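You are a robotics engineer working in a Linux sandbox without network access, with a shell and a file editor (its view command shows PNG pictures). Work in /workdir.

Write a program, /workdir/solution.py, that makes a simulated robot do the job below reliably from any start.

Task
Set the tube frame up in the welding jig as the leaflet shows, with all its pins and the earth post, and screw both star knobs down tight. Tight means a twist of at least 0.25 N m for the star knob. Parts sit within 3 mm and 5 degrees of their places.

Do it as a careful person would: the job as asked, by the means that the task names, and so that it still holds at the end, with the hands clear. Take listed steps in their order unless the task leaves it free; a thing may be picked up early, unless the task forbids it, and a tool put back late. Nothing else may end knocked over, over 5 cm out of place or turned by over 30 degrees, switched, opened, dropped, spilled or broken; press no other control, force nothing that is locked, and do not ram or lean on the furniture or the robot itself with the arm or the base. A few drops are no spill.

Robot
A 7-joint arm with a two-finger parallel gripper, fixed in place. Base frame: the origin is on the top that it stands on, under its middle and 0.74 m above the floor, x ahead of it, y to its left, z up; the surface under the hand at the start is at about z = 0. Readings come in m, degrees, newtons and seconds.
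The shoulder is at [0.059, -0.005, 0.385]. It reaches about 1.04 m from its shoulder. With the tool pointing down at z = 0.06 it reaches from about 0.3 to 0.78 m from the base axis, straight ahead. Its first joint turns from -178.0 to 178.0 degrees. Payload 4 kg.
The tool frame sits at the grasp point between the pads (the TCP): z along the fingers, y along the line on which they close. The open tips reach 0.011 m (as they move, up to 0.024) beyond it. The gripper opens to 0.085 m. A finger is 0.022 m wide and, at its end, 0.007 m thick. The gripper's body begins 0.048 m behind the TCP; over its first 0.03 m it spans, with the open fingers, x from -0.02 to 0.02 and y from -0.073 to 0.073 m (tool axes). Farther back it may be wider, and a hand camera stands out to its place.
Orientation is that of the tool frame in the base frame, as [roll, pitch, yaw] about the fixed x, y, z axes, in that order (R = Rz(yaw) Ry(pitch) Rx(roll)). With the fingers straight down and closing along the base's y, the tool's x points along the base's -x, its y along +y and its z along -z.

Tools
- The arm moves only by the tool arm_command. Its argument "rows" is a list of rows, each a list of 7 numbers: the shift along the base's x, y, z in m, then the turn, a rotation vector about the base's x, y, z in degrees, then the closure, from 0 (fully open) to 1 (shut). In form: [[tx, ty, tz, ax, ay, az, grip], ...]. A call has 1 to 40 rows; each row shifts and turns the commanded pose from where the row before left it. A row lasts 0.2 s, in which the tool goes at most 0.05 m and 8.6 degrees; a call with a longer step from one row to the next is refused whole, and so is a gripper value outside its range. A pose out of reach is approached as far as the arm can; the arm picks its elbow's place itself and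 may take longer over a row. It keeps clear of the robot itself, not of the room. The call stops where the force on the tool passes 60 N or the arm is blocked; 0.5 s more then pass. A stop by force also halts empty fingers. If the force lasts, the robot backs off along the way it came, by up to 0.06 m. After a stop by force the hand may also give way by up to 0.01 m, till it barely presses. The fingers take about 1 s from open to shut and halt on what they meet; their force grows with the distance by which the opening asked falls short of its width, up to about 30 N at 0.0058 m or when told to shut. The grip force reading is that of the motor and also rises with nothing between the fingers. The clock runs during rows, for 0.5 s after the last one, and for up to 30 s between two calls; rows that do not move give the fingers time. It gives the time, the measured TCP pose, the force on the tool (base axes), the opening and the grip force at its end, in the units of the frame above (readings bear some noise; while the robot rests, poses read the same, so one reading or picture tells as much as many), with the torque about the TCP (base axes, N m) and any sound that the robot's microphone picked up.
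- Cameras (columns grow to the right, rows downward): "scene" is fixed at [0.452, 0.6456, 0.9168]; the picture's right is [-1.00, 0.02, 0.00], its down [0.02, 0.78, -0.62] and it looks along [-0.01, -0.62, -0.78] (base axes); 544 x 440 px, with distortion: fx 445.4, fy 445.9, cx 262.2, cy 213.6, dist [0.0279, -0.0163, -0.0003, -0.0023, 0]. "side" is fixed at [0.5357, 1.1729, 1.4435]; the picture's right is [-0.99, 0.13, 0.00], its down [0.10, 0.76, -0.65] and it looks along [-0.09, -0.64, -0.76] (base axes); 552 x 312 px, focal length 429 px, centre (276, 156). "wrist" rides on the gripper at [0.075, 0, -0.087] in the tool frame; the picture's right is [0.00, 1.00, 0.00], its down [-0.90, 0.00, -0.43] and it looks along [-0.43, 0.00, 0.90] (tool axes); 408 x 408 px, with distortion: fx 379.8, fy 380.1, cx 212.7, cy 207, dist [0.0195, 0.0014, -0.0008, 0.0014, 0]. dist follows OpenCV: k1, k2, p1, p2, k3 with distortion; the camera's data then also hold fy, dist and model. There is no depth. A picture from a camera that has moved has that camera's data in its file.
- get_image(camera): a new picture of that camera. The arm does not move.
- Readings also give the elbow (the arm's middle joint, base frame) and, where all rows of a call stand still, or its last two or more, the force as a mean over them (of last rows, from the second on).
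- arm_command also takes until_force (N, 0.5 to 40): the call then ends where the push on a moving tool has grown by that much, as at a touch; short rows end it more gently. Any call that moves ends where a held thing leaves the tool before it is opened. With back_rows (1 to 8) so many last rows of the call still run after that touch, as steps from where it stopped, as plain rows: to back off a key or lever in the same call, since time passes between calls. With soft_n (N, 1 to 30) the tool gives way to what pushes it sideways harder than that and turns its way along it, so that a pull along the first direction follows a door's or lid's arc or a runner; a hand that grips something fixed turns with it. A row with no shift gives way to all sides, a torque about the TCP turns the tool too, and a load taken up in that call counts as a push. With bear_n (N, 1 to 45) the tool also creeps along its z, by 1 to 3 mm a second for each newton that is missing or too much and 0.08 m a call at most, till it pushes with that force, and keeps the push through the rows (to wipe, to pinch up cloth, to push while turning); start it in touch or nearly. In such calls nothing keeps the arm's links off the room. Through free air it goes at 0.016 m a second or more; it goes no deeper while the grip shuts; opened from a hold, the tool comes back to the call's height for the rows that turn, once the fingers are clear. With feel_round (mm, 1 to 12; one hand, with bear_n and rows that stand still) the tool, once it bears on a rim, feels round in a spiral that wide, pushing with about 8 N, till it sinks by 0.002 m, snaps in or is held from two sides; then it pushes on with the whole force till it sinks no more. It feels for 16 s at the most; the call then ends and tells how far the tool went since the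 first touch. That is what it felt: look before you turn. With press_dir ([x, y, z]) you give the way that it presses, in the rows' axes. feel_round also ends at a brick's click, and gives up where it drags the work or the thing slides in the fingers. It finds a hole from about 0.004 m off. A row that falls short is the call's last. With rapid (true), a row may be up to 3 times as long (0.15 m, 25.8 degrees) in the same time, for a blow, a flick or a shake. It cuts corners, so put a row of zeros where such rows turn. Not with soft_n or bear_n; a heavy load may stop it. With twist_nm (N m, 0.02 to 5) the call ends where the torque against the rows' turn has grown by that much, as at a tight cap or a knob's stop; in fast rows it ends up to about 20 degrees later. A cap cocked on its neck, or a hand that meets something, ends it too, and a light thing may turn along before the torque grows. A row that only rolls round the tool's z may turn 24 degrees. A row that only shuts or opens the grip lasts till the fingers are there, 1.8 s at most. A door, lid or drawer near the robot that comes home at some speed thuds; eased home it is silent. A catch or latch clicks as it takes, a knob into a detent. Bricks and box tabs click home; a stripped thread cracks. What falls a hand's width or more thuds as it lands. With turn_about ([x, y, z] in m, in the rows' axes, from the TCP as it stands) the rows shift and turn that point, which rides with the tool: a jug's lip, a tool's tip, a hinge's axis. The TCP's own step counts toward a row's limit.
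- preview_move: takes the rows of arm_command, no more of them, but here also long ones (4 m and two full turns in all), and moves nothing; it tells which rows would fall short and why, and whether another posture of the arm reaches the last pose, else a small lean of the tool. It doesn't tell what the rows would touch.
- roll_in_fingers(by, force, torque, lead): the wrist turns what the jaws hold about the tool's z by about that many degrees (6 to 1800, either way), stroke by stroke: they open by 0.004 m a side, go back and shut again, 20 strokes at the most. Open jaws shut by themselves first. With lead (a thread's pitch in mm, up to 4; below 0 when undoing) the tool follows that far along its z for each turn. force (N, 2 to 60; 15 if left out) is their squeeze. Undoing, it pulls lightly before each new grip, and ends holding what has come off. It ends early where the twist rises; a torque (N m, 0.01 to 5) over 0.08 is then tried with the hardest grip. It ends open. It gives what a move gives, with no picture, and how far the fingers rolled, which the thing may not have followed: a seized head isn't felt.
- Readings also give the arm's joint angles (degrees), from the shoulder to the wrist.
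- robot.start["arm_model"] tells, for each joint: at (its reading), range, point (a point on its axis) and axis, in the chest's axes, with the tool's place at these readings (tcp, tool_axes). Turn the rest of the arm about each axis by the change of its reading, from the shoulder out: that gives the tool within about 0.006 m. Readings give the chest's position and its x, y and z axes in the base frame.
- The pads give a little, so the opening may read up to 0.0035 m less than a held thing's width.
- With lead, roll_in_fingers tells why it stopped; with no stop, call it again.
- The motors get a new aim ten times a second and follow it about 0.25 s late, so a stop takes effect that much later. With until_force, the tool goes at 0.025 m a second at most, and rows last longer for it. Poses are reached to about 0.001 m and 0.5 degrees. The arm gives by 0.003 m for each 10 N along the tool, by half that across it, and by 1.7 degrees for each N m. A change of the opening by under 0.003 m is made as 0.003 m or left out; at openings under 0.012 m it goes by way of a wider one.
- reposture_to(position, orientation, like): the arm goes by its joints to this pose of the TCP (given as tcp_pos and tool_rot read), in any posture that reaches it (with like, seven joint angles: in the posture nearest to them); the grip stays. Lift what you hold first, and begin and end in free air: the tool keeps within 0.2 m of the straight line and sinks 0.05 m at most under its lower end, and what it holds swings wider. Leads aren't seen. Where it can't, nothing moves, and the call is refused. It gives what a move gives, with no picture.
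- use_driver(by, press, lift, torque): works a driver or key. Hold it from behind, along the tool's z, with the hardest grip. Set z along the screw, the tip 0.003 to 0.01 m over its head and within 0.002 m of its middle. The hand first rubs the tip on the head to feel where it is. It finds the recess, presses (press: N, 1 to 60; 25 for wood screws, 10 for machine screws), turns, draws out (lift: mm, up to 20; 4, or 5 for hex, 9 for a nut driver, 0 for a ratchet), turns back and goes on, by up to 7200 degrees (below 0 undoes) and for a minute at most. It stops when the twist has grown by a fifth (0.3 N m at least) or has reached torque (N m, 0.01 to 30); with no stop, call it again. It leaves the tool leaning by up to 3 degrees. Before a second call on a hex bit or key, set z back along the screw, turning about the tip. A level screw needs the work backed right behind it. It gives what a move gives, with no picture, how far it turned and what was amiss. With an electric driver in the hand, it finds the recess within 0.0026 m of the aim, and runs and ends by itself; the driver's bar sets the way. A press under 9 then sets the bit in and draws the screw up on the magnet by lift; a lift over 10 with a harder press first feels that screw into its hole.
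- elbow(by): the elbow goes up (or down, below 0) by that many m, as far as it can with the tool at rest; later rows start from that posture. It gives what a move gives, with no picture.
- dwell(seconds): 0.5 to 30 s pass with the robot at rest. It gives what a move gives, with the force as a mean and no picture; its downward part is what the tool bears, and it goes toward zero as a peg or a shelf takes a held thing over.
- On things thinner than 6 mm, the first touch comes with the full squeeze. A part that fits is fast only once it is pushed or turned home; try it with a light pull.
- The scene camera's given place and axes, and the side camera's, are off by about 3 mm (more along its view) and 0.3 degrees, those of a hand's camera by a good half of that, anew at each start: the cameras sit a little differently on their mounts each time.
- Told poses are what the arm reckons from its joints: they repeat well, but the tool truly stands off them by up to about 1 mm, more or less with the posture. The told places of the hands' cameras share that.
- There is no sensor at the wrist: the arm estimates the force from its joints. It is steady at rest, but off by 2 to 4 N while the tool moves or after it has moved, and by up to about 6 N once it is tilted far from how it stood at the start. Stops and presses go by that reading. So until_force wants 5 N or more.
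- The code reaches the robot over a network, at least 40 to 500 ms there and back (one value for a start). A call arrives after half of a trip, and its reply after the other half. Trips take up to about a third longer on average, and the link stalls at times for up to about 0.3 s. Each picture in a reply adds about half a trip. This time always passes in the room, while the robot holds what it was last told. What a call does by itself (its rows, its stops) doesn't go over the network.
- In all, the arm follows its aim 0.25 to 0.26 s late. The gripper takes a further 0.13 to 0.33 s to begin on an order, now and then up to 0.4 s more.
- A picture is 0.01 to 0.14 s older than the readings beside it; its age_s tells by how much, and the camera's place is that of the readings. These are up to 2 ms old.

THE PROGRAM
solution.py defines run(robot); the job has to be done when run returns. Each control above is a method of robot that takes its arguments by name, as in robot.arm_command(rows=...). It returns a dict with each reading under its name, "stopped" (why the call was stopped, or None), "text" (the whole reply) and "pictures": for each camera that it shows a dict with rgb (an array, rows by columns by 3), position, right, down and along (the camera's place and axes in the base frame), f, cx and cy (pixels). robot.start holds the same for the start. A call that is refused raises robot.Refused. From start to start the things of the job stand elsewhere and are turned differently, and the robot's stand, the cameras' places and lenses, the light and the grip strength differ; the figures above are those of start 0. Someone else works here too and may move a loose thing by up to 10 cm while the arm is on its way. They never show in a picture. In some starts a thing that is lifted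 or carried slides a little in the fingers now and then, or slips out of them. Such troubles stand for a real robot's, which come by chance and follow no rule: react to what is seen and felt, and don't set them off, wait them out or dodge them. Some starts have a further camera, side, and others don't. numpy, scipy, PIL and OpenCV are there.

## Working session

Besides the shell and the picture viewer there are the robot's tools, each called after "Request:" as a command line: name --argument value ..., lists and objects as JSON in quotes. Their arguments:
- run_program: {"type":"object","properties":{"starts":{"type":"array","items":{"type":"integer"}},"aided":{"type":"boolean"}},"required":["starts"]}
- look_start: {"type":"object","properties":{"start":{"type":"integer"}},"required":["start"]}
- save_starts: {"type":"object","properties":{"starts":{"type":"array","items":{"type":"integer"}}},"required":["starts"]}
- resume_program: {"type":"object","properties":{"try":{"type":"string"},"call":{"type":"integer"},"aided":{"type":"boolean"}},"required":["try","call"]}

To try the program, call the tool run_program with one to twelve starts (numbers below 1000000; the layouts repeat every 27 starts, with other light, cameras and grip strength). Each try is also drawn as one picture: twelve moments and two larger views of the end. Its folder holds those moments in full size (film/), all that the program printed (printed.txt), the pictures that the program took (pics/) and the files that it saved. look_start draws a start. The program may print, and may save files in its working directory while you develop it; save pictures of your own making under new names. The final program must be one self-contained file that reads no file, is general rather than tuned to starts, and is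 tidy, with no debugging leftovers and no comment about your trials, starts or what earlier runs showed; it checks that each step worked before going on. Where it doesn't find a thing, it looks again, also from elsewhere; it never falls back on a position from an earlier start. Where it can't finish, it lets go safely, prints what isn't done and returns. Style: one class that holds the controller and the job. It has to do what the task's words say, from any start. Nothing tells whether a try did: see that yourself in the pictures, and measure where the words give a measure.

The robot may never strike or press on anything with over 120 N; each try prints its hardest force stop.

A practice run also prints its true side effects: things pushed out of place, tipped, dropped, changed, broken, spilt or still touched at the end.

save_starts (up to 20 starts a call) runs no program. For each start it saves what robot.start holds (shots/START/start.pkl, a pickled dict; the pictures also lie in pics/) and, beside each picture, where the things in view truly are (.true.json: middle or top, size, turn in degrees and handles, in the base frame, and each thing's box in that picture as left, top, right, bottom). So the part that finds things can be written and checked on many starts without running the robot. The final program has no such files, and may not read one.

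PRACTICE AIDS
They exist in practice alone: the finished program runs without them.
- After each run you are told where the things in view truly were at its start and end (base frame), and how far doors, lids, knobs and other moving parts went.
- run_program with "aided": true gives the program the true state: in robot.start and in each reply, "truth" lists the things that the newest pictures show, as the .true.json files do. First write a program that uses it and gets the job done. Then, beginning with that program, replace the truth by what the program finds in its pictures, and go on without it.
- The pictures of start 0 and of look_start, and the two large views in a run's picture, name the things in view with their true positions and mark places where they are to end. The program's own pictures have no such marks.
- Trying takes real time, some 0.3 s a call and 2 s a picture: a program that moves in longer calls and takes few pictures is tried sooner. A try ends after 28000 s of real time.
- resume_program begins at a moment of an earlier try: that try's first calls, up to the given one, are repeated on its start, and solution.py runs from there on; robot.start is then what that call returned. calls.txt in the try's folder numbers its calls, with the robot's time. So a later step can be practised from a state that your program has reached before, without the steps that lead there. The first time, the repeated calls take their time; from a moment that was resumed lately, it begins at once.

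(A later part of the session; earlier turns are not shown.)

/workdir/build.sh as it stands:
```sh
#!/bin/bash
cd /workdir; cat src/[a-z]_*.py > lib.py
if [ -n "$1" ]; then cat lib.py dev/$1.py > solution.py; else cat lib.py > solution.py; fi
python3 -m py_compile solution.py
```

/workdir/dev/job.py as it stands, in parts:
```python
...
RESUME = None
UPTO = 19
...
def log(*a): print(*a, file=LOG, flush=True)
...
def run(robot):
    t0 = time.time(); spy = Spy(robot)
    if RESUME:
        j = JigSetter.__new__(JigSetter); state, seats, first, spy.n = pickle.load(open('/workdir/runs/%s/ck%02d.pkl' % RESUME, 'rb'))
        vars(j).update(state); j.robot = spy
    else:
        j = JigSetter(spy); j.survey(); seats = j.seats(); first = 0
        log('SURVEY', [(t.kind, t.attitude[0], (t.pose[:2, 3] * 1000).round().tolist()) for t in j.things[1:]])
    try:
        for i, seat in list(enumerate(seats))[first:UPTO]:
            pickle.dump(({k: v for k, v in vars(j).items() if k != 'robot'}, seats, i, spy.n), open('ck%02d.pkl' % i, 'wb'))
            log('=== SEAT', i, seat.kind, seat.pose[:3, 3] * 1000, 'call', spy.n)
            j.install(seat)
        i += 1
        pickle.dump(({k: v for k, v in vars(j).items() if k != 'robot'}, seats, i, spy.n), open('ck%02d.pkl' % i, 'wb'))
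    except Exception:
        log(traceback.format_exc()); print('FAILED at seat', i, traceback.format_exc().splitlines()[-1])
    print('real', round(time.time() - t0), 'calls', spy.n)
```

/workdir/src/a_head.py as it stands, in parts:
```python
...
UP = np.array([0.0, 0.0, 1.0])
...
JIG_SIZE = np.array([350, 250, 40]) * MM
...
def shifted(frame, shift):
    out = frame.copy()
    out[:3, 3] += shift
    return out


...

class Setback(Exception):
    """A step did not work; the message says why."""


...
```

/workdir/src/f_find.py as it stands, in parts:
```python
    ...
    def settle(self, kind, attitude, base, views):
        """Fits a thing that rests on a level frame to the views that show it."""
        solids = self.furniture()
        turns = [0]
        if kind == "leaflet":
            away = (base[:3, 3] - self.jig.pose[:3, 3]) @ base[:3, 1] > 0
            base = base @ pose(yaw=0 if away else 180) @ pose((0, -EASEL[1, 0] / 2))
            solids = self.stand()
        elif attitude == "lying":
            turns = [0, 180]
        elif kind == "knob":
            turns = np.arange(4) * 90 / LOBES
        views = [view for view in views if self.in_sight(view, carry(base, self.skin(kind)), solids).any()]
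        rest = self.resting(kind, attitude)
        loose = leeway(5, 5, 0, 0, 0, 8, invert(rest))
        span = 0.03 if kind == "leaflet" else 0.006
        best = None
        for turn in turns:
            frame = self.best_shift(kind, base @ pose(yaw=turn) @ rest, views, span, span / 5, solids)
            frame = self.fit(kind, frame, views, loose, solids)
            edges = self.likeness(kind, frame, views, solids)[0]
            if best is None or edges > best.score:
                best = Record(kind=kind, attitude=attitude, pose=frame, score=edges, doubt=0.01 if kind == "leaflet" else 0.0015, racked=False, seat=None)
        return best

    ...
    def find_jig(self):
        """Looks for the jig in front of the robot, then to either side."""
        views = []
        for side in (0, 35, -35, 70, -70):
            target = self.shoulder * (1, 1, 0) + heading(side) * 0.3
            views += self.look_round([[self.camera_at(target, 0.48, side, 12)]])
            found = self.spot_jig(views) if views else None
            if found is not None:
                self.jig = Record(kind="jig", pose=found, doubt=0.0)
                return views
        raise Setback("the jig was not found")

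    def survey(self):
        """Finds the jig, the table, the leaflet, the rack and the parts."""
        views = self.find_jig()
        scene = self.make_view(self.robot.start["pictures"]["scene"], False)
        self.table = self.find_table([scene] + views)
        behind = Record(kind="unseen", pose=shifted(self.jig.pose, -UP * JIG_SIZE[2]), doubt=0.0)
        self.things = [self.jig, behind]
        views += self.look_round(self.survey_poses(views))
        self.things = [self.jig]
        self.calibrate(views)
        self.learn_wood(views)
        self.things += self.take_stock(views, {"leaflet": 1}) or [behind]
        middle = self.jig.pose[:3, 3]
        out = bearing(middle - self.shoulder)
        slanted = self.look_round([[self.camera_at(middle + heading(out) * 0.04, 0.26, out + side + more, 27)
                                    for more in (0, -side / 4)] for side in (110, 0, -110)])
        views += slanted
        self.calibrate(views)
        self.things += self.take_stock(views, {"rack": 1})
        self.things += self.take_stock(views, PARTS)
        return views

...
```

Request:
run_program --starts '[24,3]'

```text
start 24: the program ran to its end; ended at 119 s after 44 calls; force stops 0; side effects: jig pin7 is still touched; picture: runs/010_start24/film.png
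truly, at the start (base frame, m): short mitred tube middle [0.2, -0.229, 0.013], turned -10.0 degrees; long mitred tube middle [0.314, -0.099, 0.013], turned 1.0 degrees; cross tube middle [0.373, -0.284, 0.013], turned 0.0 degrees; clamp bar middle [0.416, 0.301, 0.006], turned -76.0 degrees; short mitred tube middle [0.2, -0.302, 0.013], turned 8.0 degrees; long mitred tube middle [0.287, -0.167, 0.013], turned -1.0 degrees; cross tube middle [0.549, -0.254, 0.013], turned -122.0 degrees; clamp bar middle [0.387, 0.437, 0.006], turned -168.0 degrees; stop pin middle [0.175, 0.689, 0.02], turned -89.0 degrees; stop pin middle [0.604, 0.513, 0.02], turned 154.0 degrees; stop pin middle [0.592, 0.388, 0.02], turned 168.0 degrees; stop pin middle [0.314, 0.615, 0.02], turned 42.0 degrees; stop pin middle [0.486, 0.528, 0.02], turned -42.0 degrees; stop pin middle [0.517, 0.341, 0.02], turned -60.0 degrees; stop pin middle [0.167, 0.45, 0.02], turned 175.0 degrees; stop pin middle [0.247, 0.344, 0.02], turned -135.0 degrees
truly, at the end (base frame, m): short mitred tube middle [0.2, -0.229, 0.013], turned -10.0 degrees; long mitred tube middle [0.314, -0.099, 0.013], turned 1.0 degrees; cross tube middle [0.373, -0.284, 0.013], turned 0.0 degrees; clamp bar middle [0.416, 0.301, 0.006], turned -76.0 degrees; short mitred tube middle [0.2, -0.302, 0.013], turned 8.0 degrees; long mitred tube middle [0.287, -0.167, 0.013], turned -1.0 degrees; cross tube middle [0.549, -0.254, 0.013], turned -122.0 degrees; clamp bar middle [0.387, 0.437, 0.006], turned -168.0 degrees; stop pin middle [0.175, 0.689, 0.02], turned -89.0 degrees; stop pin middle [0.604, 0.513, 0.02], turned 154.0 degrees; stop pin middle [0.592, 0.388, 0.02], turned 168.0 degrees; stop pin middle [0.314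, 0.615, 0.02], turned 42.0 degrees; stop pin middle [0.486, 0.528, 0.02], turned -42.0 degrees; stop pin middle [0.517, 0.341, 0.02], turned -60.0 degrees; stop pin middle [0.167, 0.45, 0.02], turned 175.0 degrees; stop pin middle [0.182, 0.058, 0.083], turned 160.0 degrees
FAILED at seat 0 AttributeError: 'types.SimpleNamespace' object has no attribute 'seat'
real 141 calls 44

start 3: the program ran to its end; ended at 104 s after 36 calls; force stops 0; side effects: jig pin7 is still touched; picture: runs/010_start3/film.png
truly, at the start (base frame, m): short mitred tube middle [0.109, -0.35, 0.013], turned -35.0 degrees; long mitred tube middle [0.214, -0.27, 0.013], turned -42.0 degrees; cross tube middle [0.167, -0.519, 0.013], turned -154.0 degrees; clamp bar middle [0.553, 0.057, 0.006], turned -49.0 degrees; short mitred tube middle [0.034, -0.464, 0.013], turned -163.0 degrees; long mitred tube middle [0.212, -0.358, 0.013], turned -42.0 degrees; cross tube middle [0.224, -0.599, 0.013], turned 73.0 degrees; clamp bar middle [0.639, 0.079, 0.006], turned -41.0 degrees; stop pin middle [0.655, -0.029, 0.02], turned -61.0 degrees; stop pin middle [0.37, 0.231, 0.02], turned 147.0 degrees; stop pin middle [0.512, 0.172, 0.02], turned -174.0 degrees; stop pin middle [0.845, 0.011, 0.02], turned -123.0 degrees; stop pin middle [0.804, 0.047, 0.02], turned -72.0 degrees; stop pin middle [0.575, 0.362, 0.02], turned 8.0 degrees; stop pin middle [0.754, 0.194, 0.02], turned -180.0 degrees; stop pin middle [0.367, 0.164, 0.02], turned -18.0 degrees
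truly, at the end (base frame, m): short mitred tube middle [0.109, -0.35, 0.013], turned -35.0 degrees; long mitred tube middle [0.214, -0.27, 0.013], turned -42.0 degrees; cross tube middle [0.167, -0.519, 0.013], turned -154.0 degrees; clamp bar middle [0.553, 0.057, 0.006], turned -49.0 degrees; short mitred tube middle [0.034, -0.464, 0.013], turned -163.0 degrees; long mitred tube middle [0.212, -0.358, 0.013], turned -42.0 degrees; cross tube middle [0.224, -0.599, 0.013], turned 73.0 degrees; clamp bar middle [0.639, 0.079, 0.006], turned -41.0 degrees; stop pin middle [0.655, -0.029, 0.02], turned -61.0 degrees; stop pin middle [0.37, 0.231, 0.02], turned 147.0 degrees; stop pin middle [0.512, 0.172, 0.02], turned -174.0 degrees; stop pin middle [0.845, 0.011, 0.02], turned -123.0 degrees; stop pin middle [0.804, 0.047, 0.02], turned -72.0 degrees; stop pin middle [0.575, 0.362, 0.02], turned 8.0 degrees; stop pin middle [0.754, 0.194, 0.02], turned -180.0 degrees; stop pin middle [0.233, -0.088, 0.084], turned -78.0 degrees
FAILED at seat 0 AttributeError: 'types.SimpleNamespace' object has no attribute 'seat'
real 124 calls 36
```

```bash
cd /workdir && python3 - <<'EOF'
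s=open('src/a_head.py').read()
s=s.replace('''class Setback(''','''def new_thing(kind, frame, attitude="upright", doubt=0.0, score=0.0):
    """What is known of a thing: how it rests, how far that may be off, and its seat once it has one."""
    return Record(kind=kind, pose=frame, attitude=attitude, doubt=doubt, score=score, racked=False, seat=None)


class Setback(''')
open('src/a_head.py','w').write(s)
s=open('src/f_find.py').read()
s=s.replace('''Record(kind=kind, attitude=attitude, pose=frame, score=edges, doubt=0.01 if kind == "leaflet" else 0.0015, racked=False, seat=None)''','''new_thing(kind, frame, attitude, 0.01 if kind == "leaflet" else 0.0015, edges)''')
s=s.replace('Record(kind="jig", pose=found, doubt=0.0)','new_thing("jig", found)').replace('Record(kind="unseen", pose=shifted(self.jig.pose, -UP * JIG_SIZE[2]), doubt=0.0)','new_thing("unseen", shifted(self.jig.pose, -UP * JIG_SIZE[2]))')
open('src/f_find.py','w').write(s)
s=open('dev/job.py').read()
s=s.replace("vars(j).update(state); j.robot = spy","vars(j).update(state); j.robot = spy; j.jig.seat = None")
open('dev/job.py','w').write(s)
EOF
grep -n "new_thing" src/f_find.py | wc -l; sed -n '/=== SEAT/,$p' runs/010_start24/log.txt | cut -c1-260 | head -20; grep -c REFUSED runs/010*/log.txt
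cat > res.sh <<'EOF'
#!/bin/bash
# usage: res.sh RUN SEAT [UPTO] ; or res.sh none
cd /workdir
if [ "$1" = none ]; then sed -i "s/^RESUME = .*/RESUME = None/; s/^UPTO = .*/UPTO = ${2:-19}/" dev/job.py
else sed -i "s/^RESUME = .*/RESUME = ('$1', $2)/; s/^UPTO = .*/UPTO = ${3:-19}/" dev/job.py; grep "=== SEAT $2 " runs/$1/log.txt; fi
./build.sh job
EOF
chmod +x res.sh; ./res.sh 010_start24 0
```

```text
3
=== SEAT 0 pin [ 100. -100.  -18.] call 33
PLAN 7.4s ('pin', 'upright', array([245.13, 344.87,   0.57]), 'seat', 'cost 3.8', 'tilt', -31, -31, 'open 42', 'hand', array([17.77, -0.  , 43.67]), 1)
 #34 t99 arm_com {'d': [0.0, 0.0, 0.0, 0.0, 0.0, 0.0, 0.51]} -> [312.3 136.1 186. ] [-179.8    1.3  -74. ] F [ 1.3 -0.4 -0.8] gap 42.2   
 #35 t106 repostu {} -> [244.9 352.8 132.2] [-179.8   31.1   90.3] F [ 0.9  0.  -0.5] gap 42.6 q [70 54  0 85 10 71 14]  
 #36 image
RELOC 0.1s True pin upright [245.24 344.54   0.57] yaw -89.9 score 1.29
 #37 t107 arm_com {'d': [0.32, -1.0, -25.05, 0.1, -0.17, -0.09, 0.51]} -> [245.3 351.4 107.1] [179.7  31.   90. ] F [0.6 0.1 0.7] gap 42.2   
 #38 t110 arm_com {'until_force': 8, 'd': [-0.08, 0.4, -59.95, -0.0, 0.26, -0.05, 0.51]} -> [245.5 351.3  47.2] [179.7  31.   90. ] F [0.3 0.  0.3] gap 42.2   
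 #39 t112 arm_com {'d': [0.0, 0.0, 0.0, 0.0, 0.0, 0.0, 1.0]} -> [245.8 351.2  47.5] [-179.9   31.    90.2] F [0.3 0.8 0.2] gap 23.9   
 #40 t114 arm_com {'d': [-0.58, 0.6, 84.65, 0.0, -0.09, -0.05, 1.0]} -> [244.8 351.9 131.7] [-179.9   31.    90.2] F [ 0.3 -0.2 -2.9] gap 23.9   
 #41 t116 repostu {} -> [267.6 362.5 220.7] [-179.8   -0.1   60.6] F [ 0.2 -0.5 -3. ] gap 23.9 q [ 51  29 -13 107   8  44  -7]  
 #42 t118 repostu {} -> [186.7  60.9 154. ] [-179.8   31.6   30.3] F [ 0.3  1.5 -0.5] gap 23.9 q [ 27  36  -1 134   3  42   0]  
 #43 t119 arm_com {'d': [0.48, 0.28, -42.9, -0.05, -0.26, -0.09, 1.0]} -> [187.9  61.9 110.8] [179.6  31.3  30. ] F [ 0.   0.8 -0.3] gap 23.9   
 #44 image
HOLD [-0.95 -0.51  0.29  0.06  1.14  0.03] like 0.26
Traceback (most recent call last):
  File "solution.py", line 1510, in run
    j.install(seat)
    ~~~~~~~~~^^^^^^
  File "solution.py", line 1448, in install
runs/010_start24/log.txt:0
runs/010_start3/log.txt:0
=== SEAT 0 pin [ 100. -100.  -18.] call 33
```

```bash
cd /workdir && ls && wc -l src/*.py dev/*.py && cat build.sh res.sh
```

```text
__pycache__
build.sh
dev
devlib.py
geo.py
jig0.py
jigs.json
lib.py
mont.py
off.py
pics
plotall.py
rect.py
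res.sh
runs
shots
solution.py
src
start0
t1.py
t10.py
t11.py
t2.py
t3.py
t4.py
t5.py
t6.py
t7.py
t8.py
t9.py
truth.py
v
  174 src/a_head.py
  287 src/b_body.py
   60 src/c_move.py
  233 src/d_view.py
  150 src/e_fit.py
  228 src/f_find.py
  176 src/g_plan.py
  109 src/h_handle.py
   43 src/z_job.py
   60 dev/job.py
   10 dev/survey.py
 1530 total
#!/bin/bash
cd /workdir; cat src/[a-z]_*.py > lib.py
if [ -n "$1" ]; then cat lib.py dev/$1.py > solution.py; else cat lib.py > solution.py; fi
python3 -m py_compile solution.py
#!/bin/bash
# usage: res.sh RUN SEAT [UPTO] ; or res.sh none
cd /workdir
if [ "$1" = none ]; then sed -i "s/^RESUME = .*/RESUME = None/; s/^UPTO = .*/UPTO = ${2:-19}/" dev/job.py
else sed -i "s/^RESUME = .*/RESUME = ('$1', $2)/; s/^UPTO = .*/UPTO = ${3:-19}/" dev/job.py; grep "=== SEAT $2 " runs/$1/log.txt; fi
./build.sh job
```

```bash
cd /workdir && cat src/a_head.py src/b_body.py
```

```text
"""Sets a tube frame up in a welding jig: pins, tubes, clamp bars, star knobs, earth post.

Lengths are in metres and angles in degrees. A pose is a 4 x 4 matrix in the base frame.
A part's own frame has its origin in the middle of its foot, z up and x along its length.
A solid is a convex body, given as rows of planes (nx, ny, nz, d) with n . p + d <= 0 inside.
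"""
import itertools
import math
from types import SimpleNamespace as Record

import cv2
import numpy as np
from scipy.linalg import block_diag
from scipy.sparse.csgraph import dijkstra
from scipy.spatial.transform import Rotation

MM = 0.001
UP = np.array([0.0, 0.0, 1.0])

# The jig, in its own frame: the origin is the middle of its top, the red ring is at +x, +y.
JIG_SIZE = np.array([350, 250, 40]) * MM
OUTER_PINS = np.array([(100, -100), (-100, -100), (100, 100), (-100, 100)]) * MM
INNER_PINS = np.array([(100, 0), (150, 0), (-100, 0), (-150, 0)]) * MM
EARTH_HOLE = np.array([150, 100]) * MM
HOLES = np.array([(x, y) for x in range(-150, 151, 50) for y in range(-100, 101, 50)
                  if (abs(x), y) != (50, 0)]) * MM
STUDS = np.array([(50, 0), (-50, 0)]) * MM
SHANK, STUD_TOP, PITCH = 18 * MM, 47 * MM, 1.5 * MM
HOLE_RADIUS, RING_RADII = 8 * MM, (10 * MM, 17 * MM)
LOBES, STAR_RADIUS, STAR_DEPTH, BORE_RADIUS = 7, 19.2 * MM, 2.6 * MM, 5.1 * MM

# Round parts as (radius, height) along their outline; long parts as (length, width, height).
PROFILES = {
    "pin": np.array([(6.3, 0), (7.8, 1.5), (7.8, 18), (12, 18), (12, 32.5), (9, 39)]) * MM,
    "post": np.array([(6.3, 0), (7.8, 1.5), (7.8, 18), (12, 18), (12, 26), (8, 26), (8, 55),
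                      (10, 55), (10, 59), (8, 61)]) * MM,
    "knob": np.array([(10.5, 0), (10.5, 12), (19.2, 12), (19.2, 25.5)]) * MM,
    "stud": np.array([(12, 0), (12, 18), (9, 22), (5, 22), (5, 47)]) * MM,
}
BLOCKS = {
    "long": np.array([274, 25, 25]) * MM,
    "short": np.array([174, 25, 25]) * MM,
    "cross": np.array([124, 25, 25]) * MM,
    "bar": np.array([170, 28, 12]) * MM,
    "rack": np.array([244, 100, 24]) * MM,
}
RACK_HOLES = np.array([(x, y) for x in range(-100, 101, 50) for y in (-27.5, 27.5)]) * MM
MITRED = ("long", "short")
FURNITURE = ("jig", "leaflet")
PARTS = {"bar": 2, "post": 1, "long": 2, "short": 2, "cross": 2, "knob": 2, "pin": 8}

# The leaflet's easel from the side as (back, up), starting at its front edge, and its width.
EASEL = np.array([(0, 0), (190, 0), (190, 4), (156, 262), (151, 263), (0, 4)]) * MM
EASEL_WIDTH = 420 * MM

# The ways a round part rests: its pitch, and the height, half length and half width of what
# shows of it from above.
ATTITUDES = {
    "pin": {"upright": (0, 37, 10, 10), "lying": (90, 17, 19, 9), "inverted": (180, 21, 11, 11)},
    "post": {"upright": (0, 59, 10, 10), "lying": (90, 17, 30, 9), "inverted": (180, 50, 11, 11)},
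    "knob": {"upright": (0, 25, 18, 18), "lying": (90, 30, 11, 17), "inverted": (180, 16, 18, 18)},
}
NEUTRAL, BLUE, COPPER, FOREIGN = range(4)

# Where the fingers go on a resting part: the width between them, the places along the part,
# and how high their lowest corner stays over the surface, the liked values first.
GRIPS = {
    ("pin", "upright"): (24, (0,), (20,)),
    ("pin", "lying"): (24, (10, 6, 13), (2,)),
    ("pin", "inverted"): (24, (0,), (7, 11)),
    ("post", "upright"): (24, (0,), (20,)),
    ("post", "lying"): (24, (-8, -3), (2,)),
    ("post", "inverted"): (24, (0,), (30,)),
    ("knob", "upright"): (37, (0,), (11,)),
    ("knob", "lying"): (37, (6,), (8,)),
    ("knob", "inverted"): (37, (0,), (2,)),
    ("long", "upright"): (25, (0, 20, -20, 40, -40), (7, 13, 18)),
    ("short", "upright"): (25, (28, -28, 0, 42, -42), (7, 13, 18)),
    ("cross", "upright"): (25, (28, -28, 0, 42, -42), (7, 13, 18)),
    ("bar", "upright"): (28, (0, 22, -22, 42, -42), (2.5, 5)),
}
HOVER, PEEK = 85 * MM, 42 * MM

FULL_GAP = 0.0852
PLANES = 14


def pose(place=(0, 0, 0), yaw=0.0, pitch=0.0, roll=0.0):
    """The pose at a place, turned by Rz(yaw) Ry(pitch) Rx(roll)."""
    out = np.eye(4)
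    out[:3, :3] = Rotation.from_euler("xyz", [roll, pitch, yaw], degrees=True).as_matrix()
    out[:len(place), 3] = place
    return out


def shifted(frame, shift):
    out = frame.copy()
    out[:3, 3] += shift
    return out


def carry(frame, points):
    """Points given in a frame, in that frame's parent."""
    return np.asarray(points) @ frame[:3, :3].T + frame[:3, 3]


def invert(frame):
    out = np.eye(4)
    out[:3, :3] = frame[:3, :3].T
    out[:3, 3] = -frame[:3, :3].T @ frame[:3, 3]
    return out


def twisted(twist):
    """The pose of a shift and a rotation vector in radians."""
    out = pose(twist[:3])
    out[:3, :3] = Rotation.from_rotvec(twist[3:]).as_matrix()
    return out


def twist_of(frame):
    return np.r_[frame[:3, 3], Rotation.from_matrix(frame[:3, :3]).as_rotvec()]


def adjoint(frame):
    """The matrix that takes a small twist from a frame to that frame's parent."""
    turn = frame[:3, :3]
    return np.block([[turn, np.cross(frame[:3, 3], turn.T).T], [np.zeros((3, 3)), turn]])


def leeway(x, y, z, roll, pitch, yaw, frame=np.eye(4)):
    """The weight matrix for a twist that may be so many mm and degrees along a frame's axes."""
    spread = np.r_[np.array([x, y, z]) * MM, np.radians([roll, pitch, yaw])] + 1e-6
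    scaled = adjoint(invert(frame)) / spread[:, None]
    return scaled.T @ scaled


def turn_between(a, b):
    """The rotation vector about the base's axes that turns pose a into pose b."""
    return Rotation.from_matrix(b[:3, :3] @ a[:3, :3].T).as_rotvec(degrees=True)


def bearing(vector):
    return math.degrees(math.atan2(vector[1], vector[0]))


def heading(angle):
    return np.array([math.cos(math.radians(angle)), math.sin(math.radians(angle)), 0.0])


def wrap(angle):
    return (angle + 180) % 360 - 180


def norm(vectors):
    return np.linalg.norm(vectors, axis=-1)


def unit(vectors):
    return vectors / np.maximum(norm(vectors), 1e-12)[..., None]


def new_thing(kind, frame, attitude="upright", doubt=0.0, score=0.0):
    """What is known of a thing: how it rests, how far that may be off, and its seat once it has one."""
    return Record(kind=kind, pose=frame, attitude=attitude, doubt=doubt, score=score, racked=False, seat=None)


class Setback(Exception):
    """A step did not work; the message says why."""


class JigSetter:
    """The controller and the job."""

    # ------------------------------------------------------------------ shapes and clearance

    @staticmethod
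    def prism(outline, bottom, top, frame=np.eye(4)):
        """The solid over a convex, anticlockwise outline."""
        outline = np.asarray(outline, float)
        along = unit(np.roll(outline, -1, 0) - outline)
        out = np.c_[along[:, 1], -along[:, 0]]
        planes = np.tile([0.0, 0.0, 1.0, -top], (PLANES, 1))
        planes[1] = 0, 0, -1, bottom
        planes[2:2 + len(out)] = np.c_[out, np.zeros(len(out)), -(out * outline).sum(1)]
        return planes @ invert(frame)

    def box(self, low, high, frame=np.eye(4)):
        outline = [low[:2], (high[0], low[1]), high[:2], (low[0], high[1])]
        return self.prism(outline, low[2], high[2], frame)

    def drum(self, radius, bottom, top, frame=np.eye(4)):
        angles = np.arange(PLANES - 2) * 2 * np.pi / (PLANES - 2)
        return self.prism(1.02 * radius * np.c_[np.cos(angles), np.sin(angles)], bottom, top, frame)

    @staticmethod
    def outline(kind):
        """A long part seen from above; a mitred tube has its longer side at +y."""
        x, y = BLOCKS[kind][:2] / 2
        cut = 2 * y if kind in MITRED else 0
        return np.array([(cut - x, -y), (x - cut, -y), (x, y), (-x, y)])

    def solids(self, kind, frame, girth=max):
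        """The solids that a thing consists of; a taper counts with its girth."""
        if kind in PROFILES:
            steps = itertools.pairwise(PROFILES[kind])
            return [self.drum(girth(a[0], b[0]), a[1], b[1], frame) for a, b in steps if b[1] > a[1]]
        if kind in BLOCKS:
            return [self.prism(self.outline(kind), 0, BLOCKS[kind][2], frame)]
        if kind == "unseen":
            return [self.box((-2, 0.15, 0), (2, 2, 0.27), frame)]
        if kind == "leaflet":
            return [self.prism(EASEL, -EASEL_WIDTH / 2, EASEL_WIDTH / 2, frame @ pose(yaw=90, roll=90))]
        x, y, height = JIG_SIZE * (0.5, 0.5, 1)
        tabs = [self.box((-x - 0.018, side - 0.011, -height), (x + 0.018, side + 0.011, 0.009 - height),
                         frame) for side in (-0.09, 0.09)]
        studs = [solid for stud in STUDS for solid in self.solids("stud", frame @ pose(stud))]
        return [self.box((-x, -y, -height), (x, y, 0), frame)] + tabs + studs

    def stand(self):
        """The robot's own plate, pedestal, column, and its pole with the head."""
        return [self.box((-0.1, -0.137, 0.068), (0.122, 0.213, 0.102)),
                self.drum(0.125, 0, 0.07),
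                self.drum(0.052, 0.1, 0.43, pose(self.shoulder[:2])),
                self.drum(0.035, 0.1, 0.92, pose((-0.06, 0.17))),
                self.box((-0.1, 0.105, 0.76), (0.045, 0.235, 0.93))]

    def obstacles(self, without=(), margin_of_doubt=True):
        """All solids known to stand in the way."""
        found = self.stand()
        for thing in self.things:
            if not any(thing is other for other in without):
                grown = (0, 0, 0, thing.doubt if margin_of_doubt else 0)
                found += [solid - grown for solid in self.solids(thing.kind, thing.pose)]
        return np.array(found)

    def furniture(self):
        return self.obstacles([thing for thing in self.things if thing.kind not in FURNITURE], False)

    def skin(self, kind):
        """Points on a part's surface, in its own frame."""
        if kind in PROFILES:
            ring = np.array([heading(angle) for angle in range(0, 360, 30)])
            return np.vstack([ring * radius + UP * z for radius, z in PROFILES[kind]])
        if kind == "jig":
            return np.array(list(itertools.product((-0.5, 0.5), (-0.5, 0.5), (-1, 0)))) * JIG_SIZE
        if kind == "leaflet":
            return np.array([(x, *corner) for x in np.linspace(-0.5, 0.5, 9) * EASEL_WIDTH for corner in EASEL])
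        corners = self.outline(kind)
        rim = np.vstack([np.linspace(a, b, int(norm(b - a) / 0.012) + 2)
                         for a, b in zip(corners, np.roll(corners, -1, 0))])
        return np.vstack([np.c_[rim, np.full(len(rim), z)] for z in (0, BLOCKS[kind][2])])

    @staticmethod
    def tip_reach(gap):
        """How far the finger tips stand out beyond the TCP at an opening."""
        return math.sqrt(0.05715 ** 2 - (gap / 2 - 0.0049) ** 2) - 0.0323

    def hand_balls(self, gap):
        """Balls (x, y, z, radius) in the tool frame that outline the hand and the wrist."""
        tip = self.tip_reach(gap) / MM
        finger = [(x, y, tip - up, 0) for x in (-11, -5.5, 0, 5.5, 11) for y in (0, 7)
                  for up in (0, 6, 12, 20, 28)]
        finger += [(x, y, tip - up, 0) for x in (-7.5, 0, 7.5)
                   for y, up in ((13, 6), (13, 13), (13.5, 20), (15, 27))]
        finger += [(x, y, tip - up, 5) for x in (-10, 0, 10)
                   for y, up in ((3, 39), (12, 38), (24, 46), (3, 52))]
        finger = np.array(finger, float) + (0, gap / 2 / MM, 0, 0)
        middle = (gap / 2 / MM + 20 + 56) / 2
        side = [(x, y, z, 12) for x in (-7, 7) for y, z in ((middle, -52), (56, -76), (24, -68))]
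        side = np.vstack([finger, side])
        body = [(x, y, -58, 10) for x in (-10, 10) for y in (-10, 10)]
        body += [(-42, y, z, 16) for y in (-6, 6) for z in (-95, -115)]
        body += [(80, y, -100, 19) for y in (-8, 8)] + [(55, 0, -112, 14)]
        body += [(62, y, -149, 23) for y in (-26, 0, 26)]
        body += [(0, 0, -z, 46) for z in (125, 160, 200, 240, 280, 310)]
        return np.vstack([side, side * (1, -1, 1, 1), np.add(body, (0, 0, 0, 3))]) * MM

    def load_balls(self, kind, in_hand):
        points = carry(in_hand, self.skin(kind))
        return np.c_[points, np.zeros(len(points))]

    def clearance(self, tools, balls, solids, floor=True):
        """For each tool pose, the least distance of the balls from the solids, table and wall."""
        tools = np.asarray(tools).reshape(-1, 4, 4)
        points = (tools[:, None, :3, :3] @ balls[None, :, :3, None])[..., 0] + tools[:, None, :3, 3]
        return self.distance(points, balls[:, 3], solids, floor).min(1)

    def distance(self, points, radii, solids, floor=True):
        """Distances up to 0.05 from balls (poses x balls x 3) to solids, table and wall."""
        least = np.full(points.shape[:2], 0.05)
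        if floor:
            least = np.minimum(least, points[..., 2] - self.level - radii)
        if self.table is not None:
            off_table = (points @ self.table[2:6, :3].T + self.table[2:6, 3]).max(-1)
            in_own_room = 0.45 - norm(points[..., :2])
            least = np.minimum(least, np.maximum(-off_table, in_own_room) - radii)
        middles = points.mean(1)
        spread = (norm(points - middles[:, None]) + radii).max(1)
        for solid in solids:
            near = (middles @ solid[:, :3].T + solid[:, 3]).max(-1) < spread + 0.05
            if near.any():
                apart = (solid[:, :3] @ points[near].reshape(-1, 3).T + solid[:, 3:]).max(0)
                least[near] = np.minimum(least[near], apart.reshape(-1, len(radii)) - radii)
        return least

    # ------------------------------------------------------------------ kinematics

    def learn_arm(self):
        start = self.robot.start
        model = start["arm_model"]
        chest = pose(start["chest position"])
        chest[:3, :3] = np.array(start["chest axes"]).T
        self.home = np.array(model["at"])
        self.limits = np.array(model["range"]).T
        self.pivots = carry(chest, model["point"])
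        self.axes = unit(np.array(model["axis"]) @ chest[:3, :3].T)
        tool = pose(model["tcp"])
        tool[:3, :3] = Rotation.from_matrix(np.array(model["tool_axes"]).T).as_matrix()
        self.home_tool = chest @ tool
        self.shoulder = np.array([*self.pivots[0, :2], self.pivots[1, 2]])
        joints = [self.shoulder, self.pivots[3], self.pivots[5], self.home_tool[:3, 3]]
        self.links = norm(np.diff(joints, axis=0))

    def forward(self, joints):
        """Tool poses, elbows and wrists for rows of joint angles."""
        joints = np.atleast_2d(joints)
        chain = np.tile(np.eye(4), (len(joints), 1, 1))
        places = []
        for axis, pivot, turn in zip(self.axes, self.pivots, (joints - self.home).T):
            places.append(chain[:, :3, :3] @ pivot + chain[:, :3, 3])
            step = np.tile(np.eye(4), (len(joints), 1, 1))
            step[:, :3, :3] = Rotation.from_rotvec(turn[:, None] * axis, degrees=True).as_matrix()
            step[:, :3, 3] = pivot - step[:, :3, :3] @ pivot
            chain = chain @ step
        return chain @ self.home_tool, places[3], places[5]

    def in_reach(self, tools):
        """Whether the wrist is neither too near the shoulder nor too far from it."""
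        tools = np.asarray(tools)
        span = norm(tools[..., :3, 3] - tools[..., :3, 2] * self.links[2] - self.shoulder)
        return (span > 0.254) & (span < 0.722)

    def postures(self, tool):
        """Joint angles that reach a tool pose, and how awkward each posture is."""
        if not self.in_reach(tool):
            return np.zeros((0, 7)), np.zeros(0)
        upper, fore, hand = self.links
        wrist = tool[:3, 3] - tool[:3, 2] * hand - self.shoulder
        span = norm(wrist)
        bend = math.acos((span ** 2 - upper ** 2 - fore ** 2) / (2 * upper * fore))
        lift = math.atan2(fore * math.sin(bend), upper + fore * math.cos(bend))
        swivel = np.arange(-48, 49, 6) + 0.01
        aim = Rotation.from_euler("ZY", [math.atan2(wrist[1], wrist[0]), math.acos(wrist[2] / span)])
        arm = (aim * Rotation.from_euler("z", swivel[:, None], degrees=True)
               * Rotation.from_euler("y", -lift))
        rest = ((arm * Rotation.from_euler("y", bend)).inv()
                * Rotation.from_matrix(tool[:3, :3] @ np.diag([-1.0, -1.0, 1.0])))

        def both_ways(turns):
            m = turns.as_matrix()
            angles = np.degrees([np.arctan2(m[:, 1, 2], m[:, 0, 2]), np.arccos(m[:, 2, 2].clip(-1, 1)),
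                                 np.arctan2(m[:, 2, 1], -m[:, 2, 0])]).T
            return angles, angles * (1, -1, 1) + (180, 0, 180)

        bends = np.full(len(swivel), math.degrees(bend))
        joints = np.vstack([np.c_[a, bends, b] for a in both_ways(arm) for b in both_ways(rest)])
        joints = wrap(joints * (1, 1, -1, 1, -1, 1, -1))
        spare = np.array([8, 8, 8, 0, 12, 8, 14])
        fine = ((joints > self.limits[0] + spare) & (joints < self.limits[1] - spare)).all(1)
        fine &= np.abs(joints[:, 2]) < 100
        awkward = ((np.tile(swivel, 4) / 30) ** 2 + (joints[:, 2] / 70) ** 2
                   + (joints[:, 4] / 90) ** 2 + (joints[:, 6] / 125) ** 4
                   + (np.minimum(joints[:, 1] + 8, 0) / 12) ** 2)
        return joints[fine], awkward[fine]

    def arm_clearance(self, joints, solids):
        """The least clearance of upper arm and forearm in each of these postures."""
        _, elbows, wrists = self.forward(joints)
        shares = np.linspace(0, 1, 7)[:, None]
        links = np.concatenate([self.shoulder + (elbows - self.shoulder)[:, None] * shares[3:],
                                elbows[:, None] + (wrists - elbows)[:, None] * shares[1:]], 1)
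        radii = np.array([50, 52, 60, 70, 60, 50, 45, 45, 50, 55]) * MM
        return self.distance(links, radii, solids).min(1)

    def easiest(self, tool, near=None, count=1):
        """The best postures for a tool pose that keep the arm off its stand, with their costs."""
        joints, cost = self.postures(tool)
        if len(joints):
            room = self.arm_clearance(joints, self.stand())
            joints, cost = joints[room > 0.012], (cost + 40 * (0.05 - room))[room > 0.012]
            if near is not None:
                cost = cost + np.abs(joints - near).sum(1) / 150
        order = np.argsort(cost)[:3 * count:3]
        return joints[order], cost[order]

    def moving_balls(self):
        balls = self.hand_balls(self.gap)
        if self.held:
            balls = np.vstack([balls, self.load_balls(self.held.kind, self.held.in_hand)])
        return balls

    def detours(self, here, end, scatter):
        """Postures to go by: over both ends of a way, round the stand, and some at random."""
        stops = []
        for joints in (here, end):
            tool = self.forward(joints)[0][0]
            offset = (tool[:3, 3] - self.shoulder) * (1, 1, 0)
            for rise, share in ((0.07, 0), (0.13, 0.3), (0.2, 1), (0, 0.6)):
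                inward = (unit(offset) * 0.42 - offset) * share
                stops += list(self.easiest(shifted(tool, UP * rise + inward), joints, 2)[0])
            stops += list(joints + self.dice.normal(size=(scatter, 7)) * (30, 15, 30, 12, 20, 12, 20))
        for side, spin, (out, height) in itertools.product(range(-150, 91, 30), (here[6], end[6]),
                                                           ((0.3, 0.2), (0.42, 0.22), (0.42, 0.33))):
            hub = self.shoulder * (1, 1, 0) + heading(side) * out + UP * height
            stops += list(self.easiest(pose(hub, side + spin, roll=180))[0])
        stops = np.array(stops).reshape(-1, 7)
        return stops[((stops > self.limits[0] + 4) & (stops < self.limits[1] - 4)).all(1)]

    def route(self, goal, barred=()):
        """Postures that lead to a tool pose clear of everything, not through the barred ones."""
        balls, solids = self.moving_balls(), self.obstacles()
        here = np.array(self.reading["joint angles"])

        def rooms(joints):
            return self.arm_clearance(joints, solids), self.clearance(self.forward(joints)[0], balls, solids)

        def free(a, b):
            steps = np.linspace(a, b, int(np.abs(b - a).max() / 2.5) + 3)
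            if any(np.abs(steps[1:] - joints).max(1).min() < 3 for joints in barred):
                return False
            return all(room.min() >= min(wanted, room[0] - 0.001, room[-1] - 0.001)
                       for room, wanted in zip(rooms(steps), (0.008, 0.02)))

        ends, extra = self.easiest(goal, here, 3)
        if not len(ends):
            raise Setback("the place is out of reach")
        if free(here, ends[0]):
            return [ends[0]]
        for scatter in (0, 60):
            stops = self.detours(here, ends[0], scatter)
            arm, hand = rooms(stops)
            nodes = np.vstack([here, ends, stops[(arm > 0.01) & (hand > 0.02)]])
            costs = np.abs(nodes[:, None] - nodes).max(-1) + 25
            passed = set()
            for _ in range(400):
                lengths, before = dijkstra(costs, indices=0, return_predecessors=True)
                totals = lengths[1:1 + len(ends)] + 60 * extra
                if not np.isfinite(totals.min()):
                    break
                way = [1 + int(np.argmin(totals))]
                while way[0] != 0:
                    way.insert(0, before[way[0]])
                for a, b in itertools.pairwise(way):
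                    if (a, b) not in passed and not free(nodes[a], nodes[b]):
                        costs[a, b] = costs[b, a] = np.inf
                        break
                    passed.add((a, b))
                else:
                    return list(nodes[way[1:]])
        raise Setback("no clear way to the place")
```

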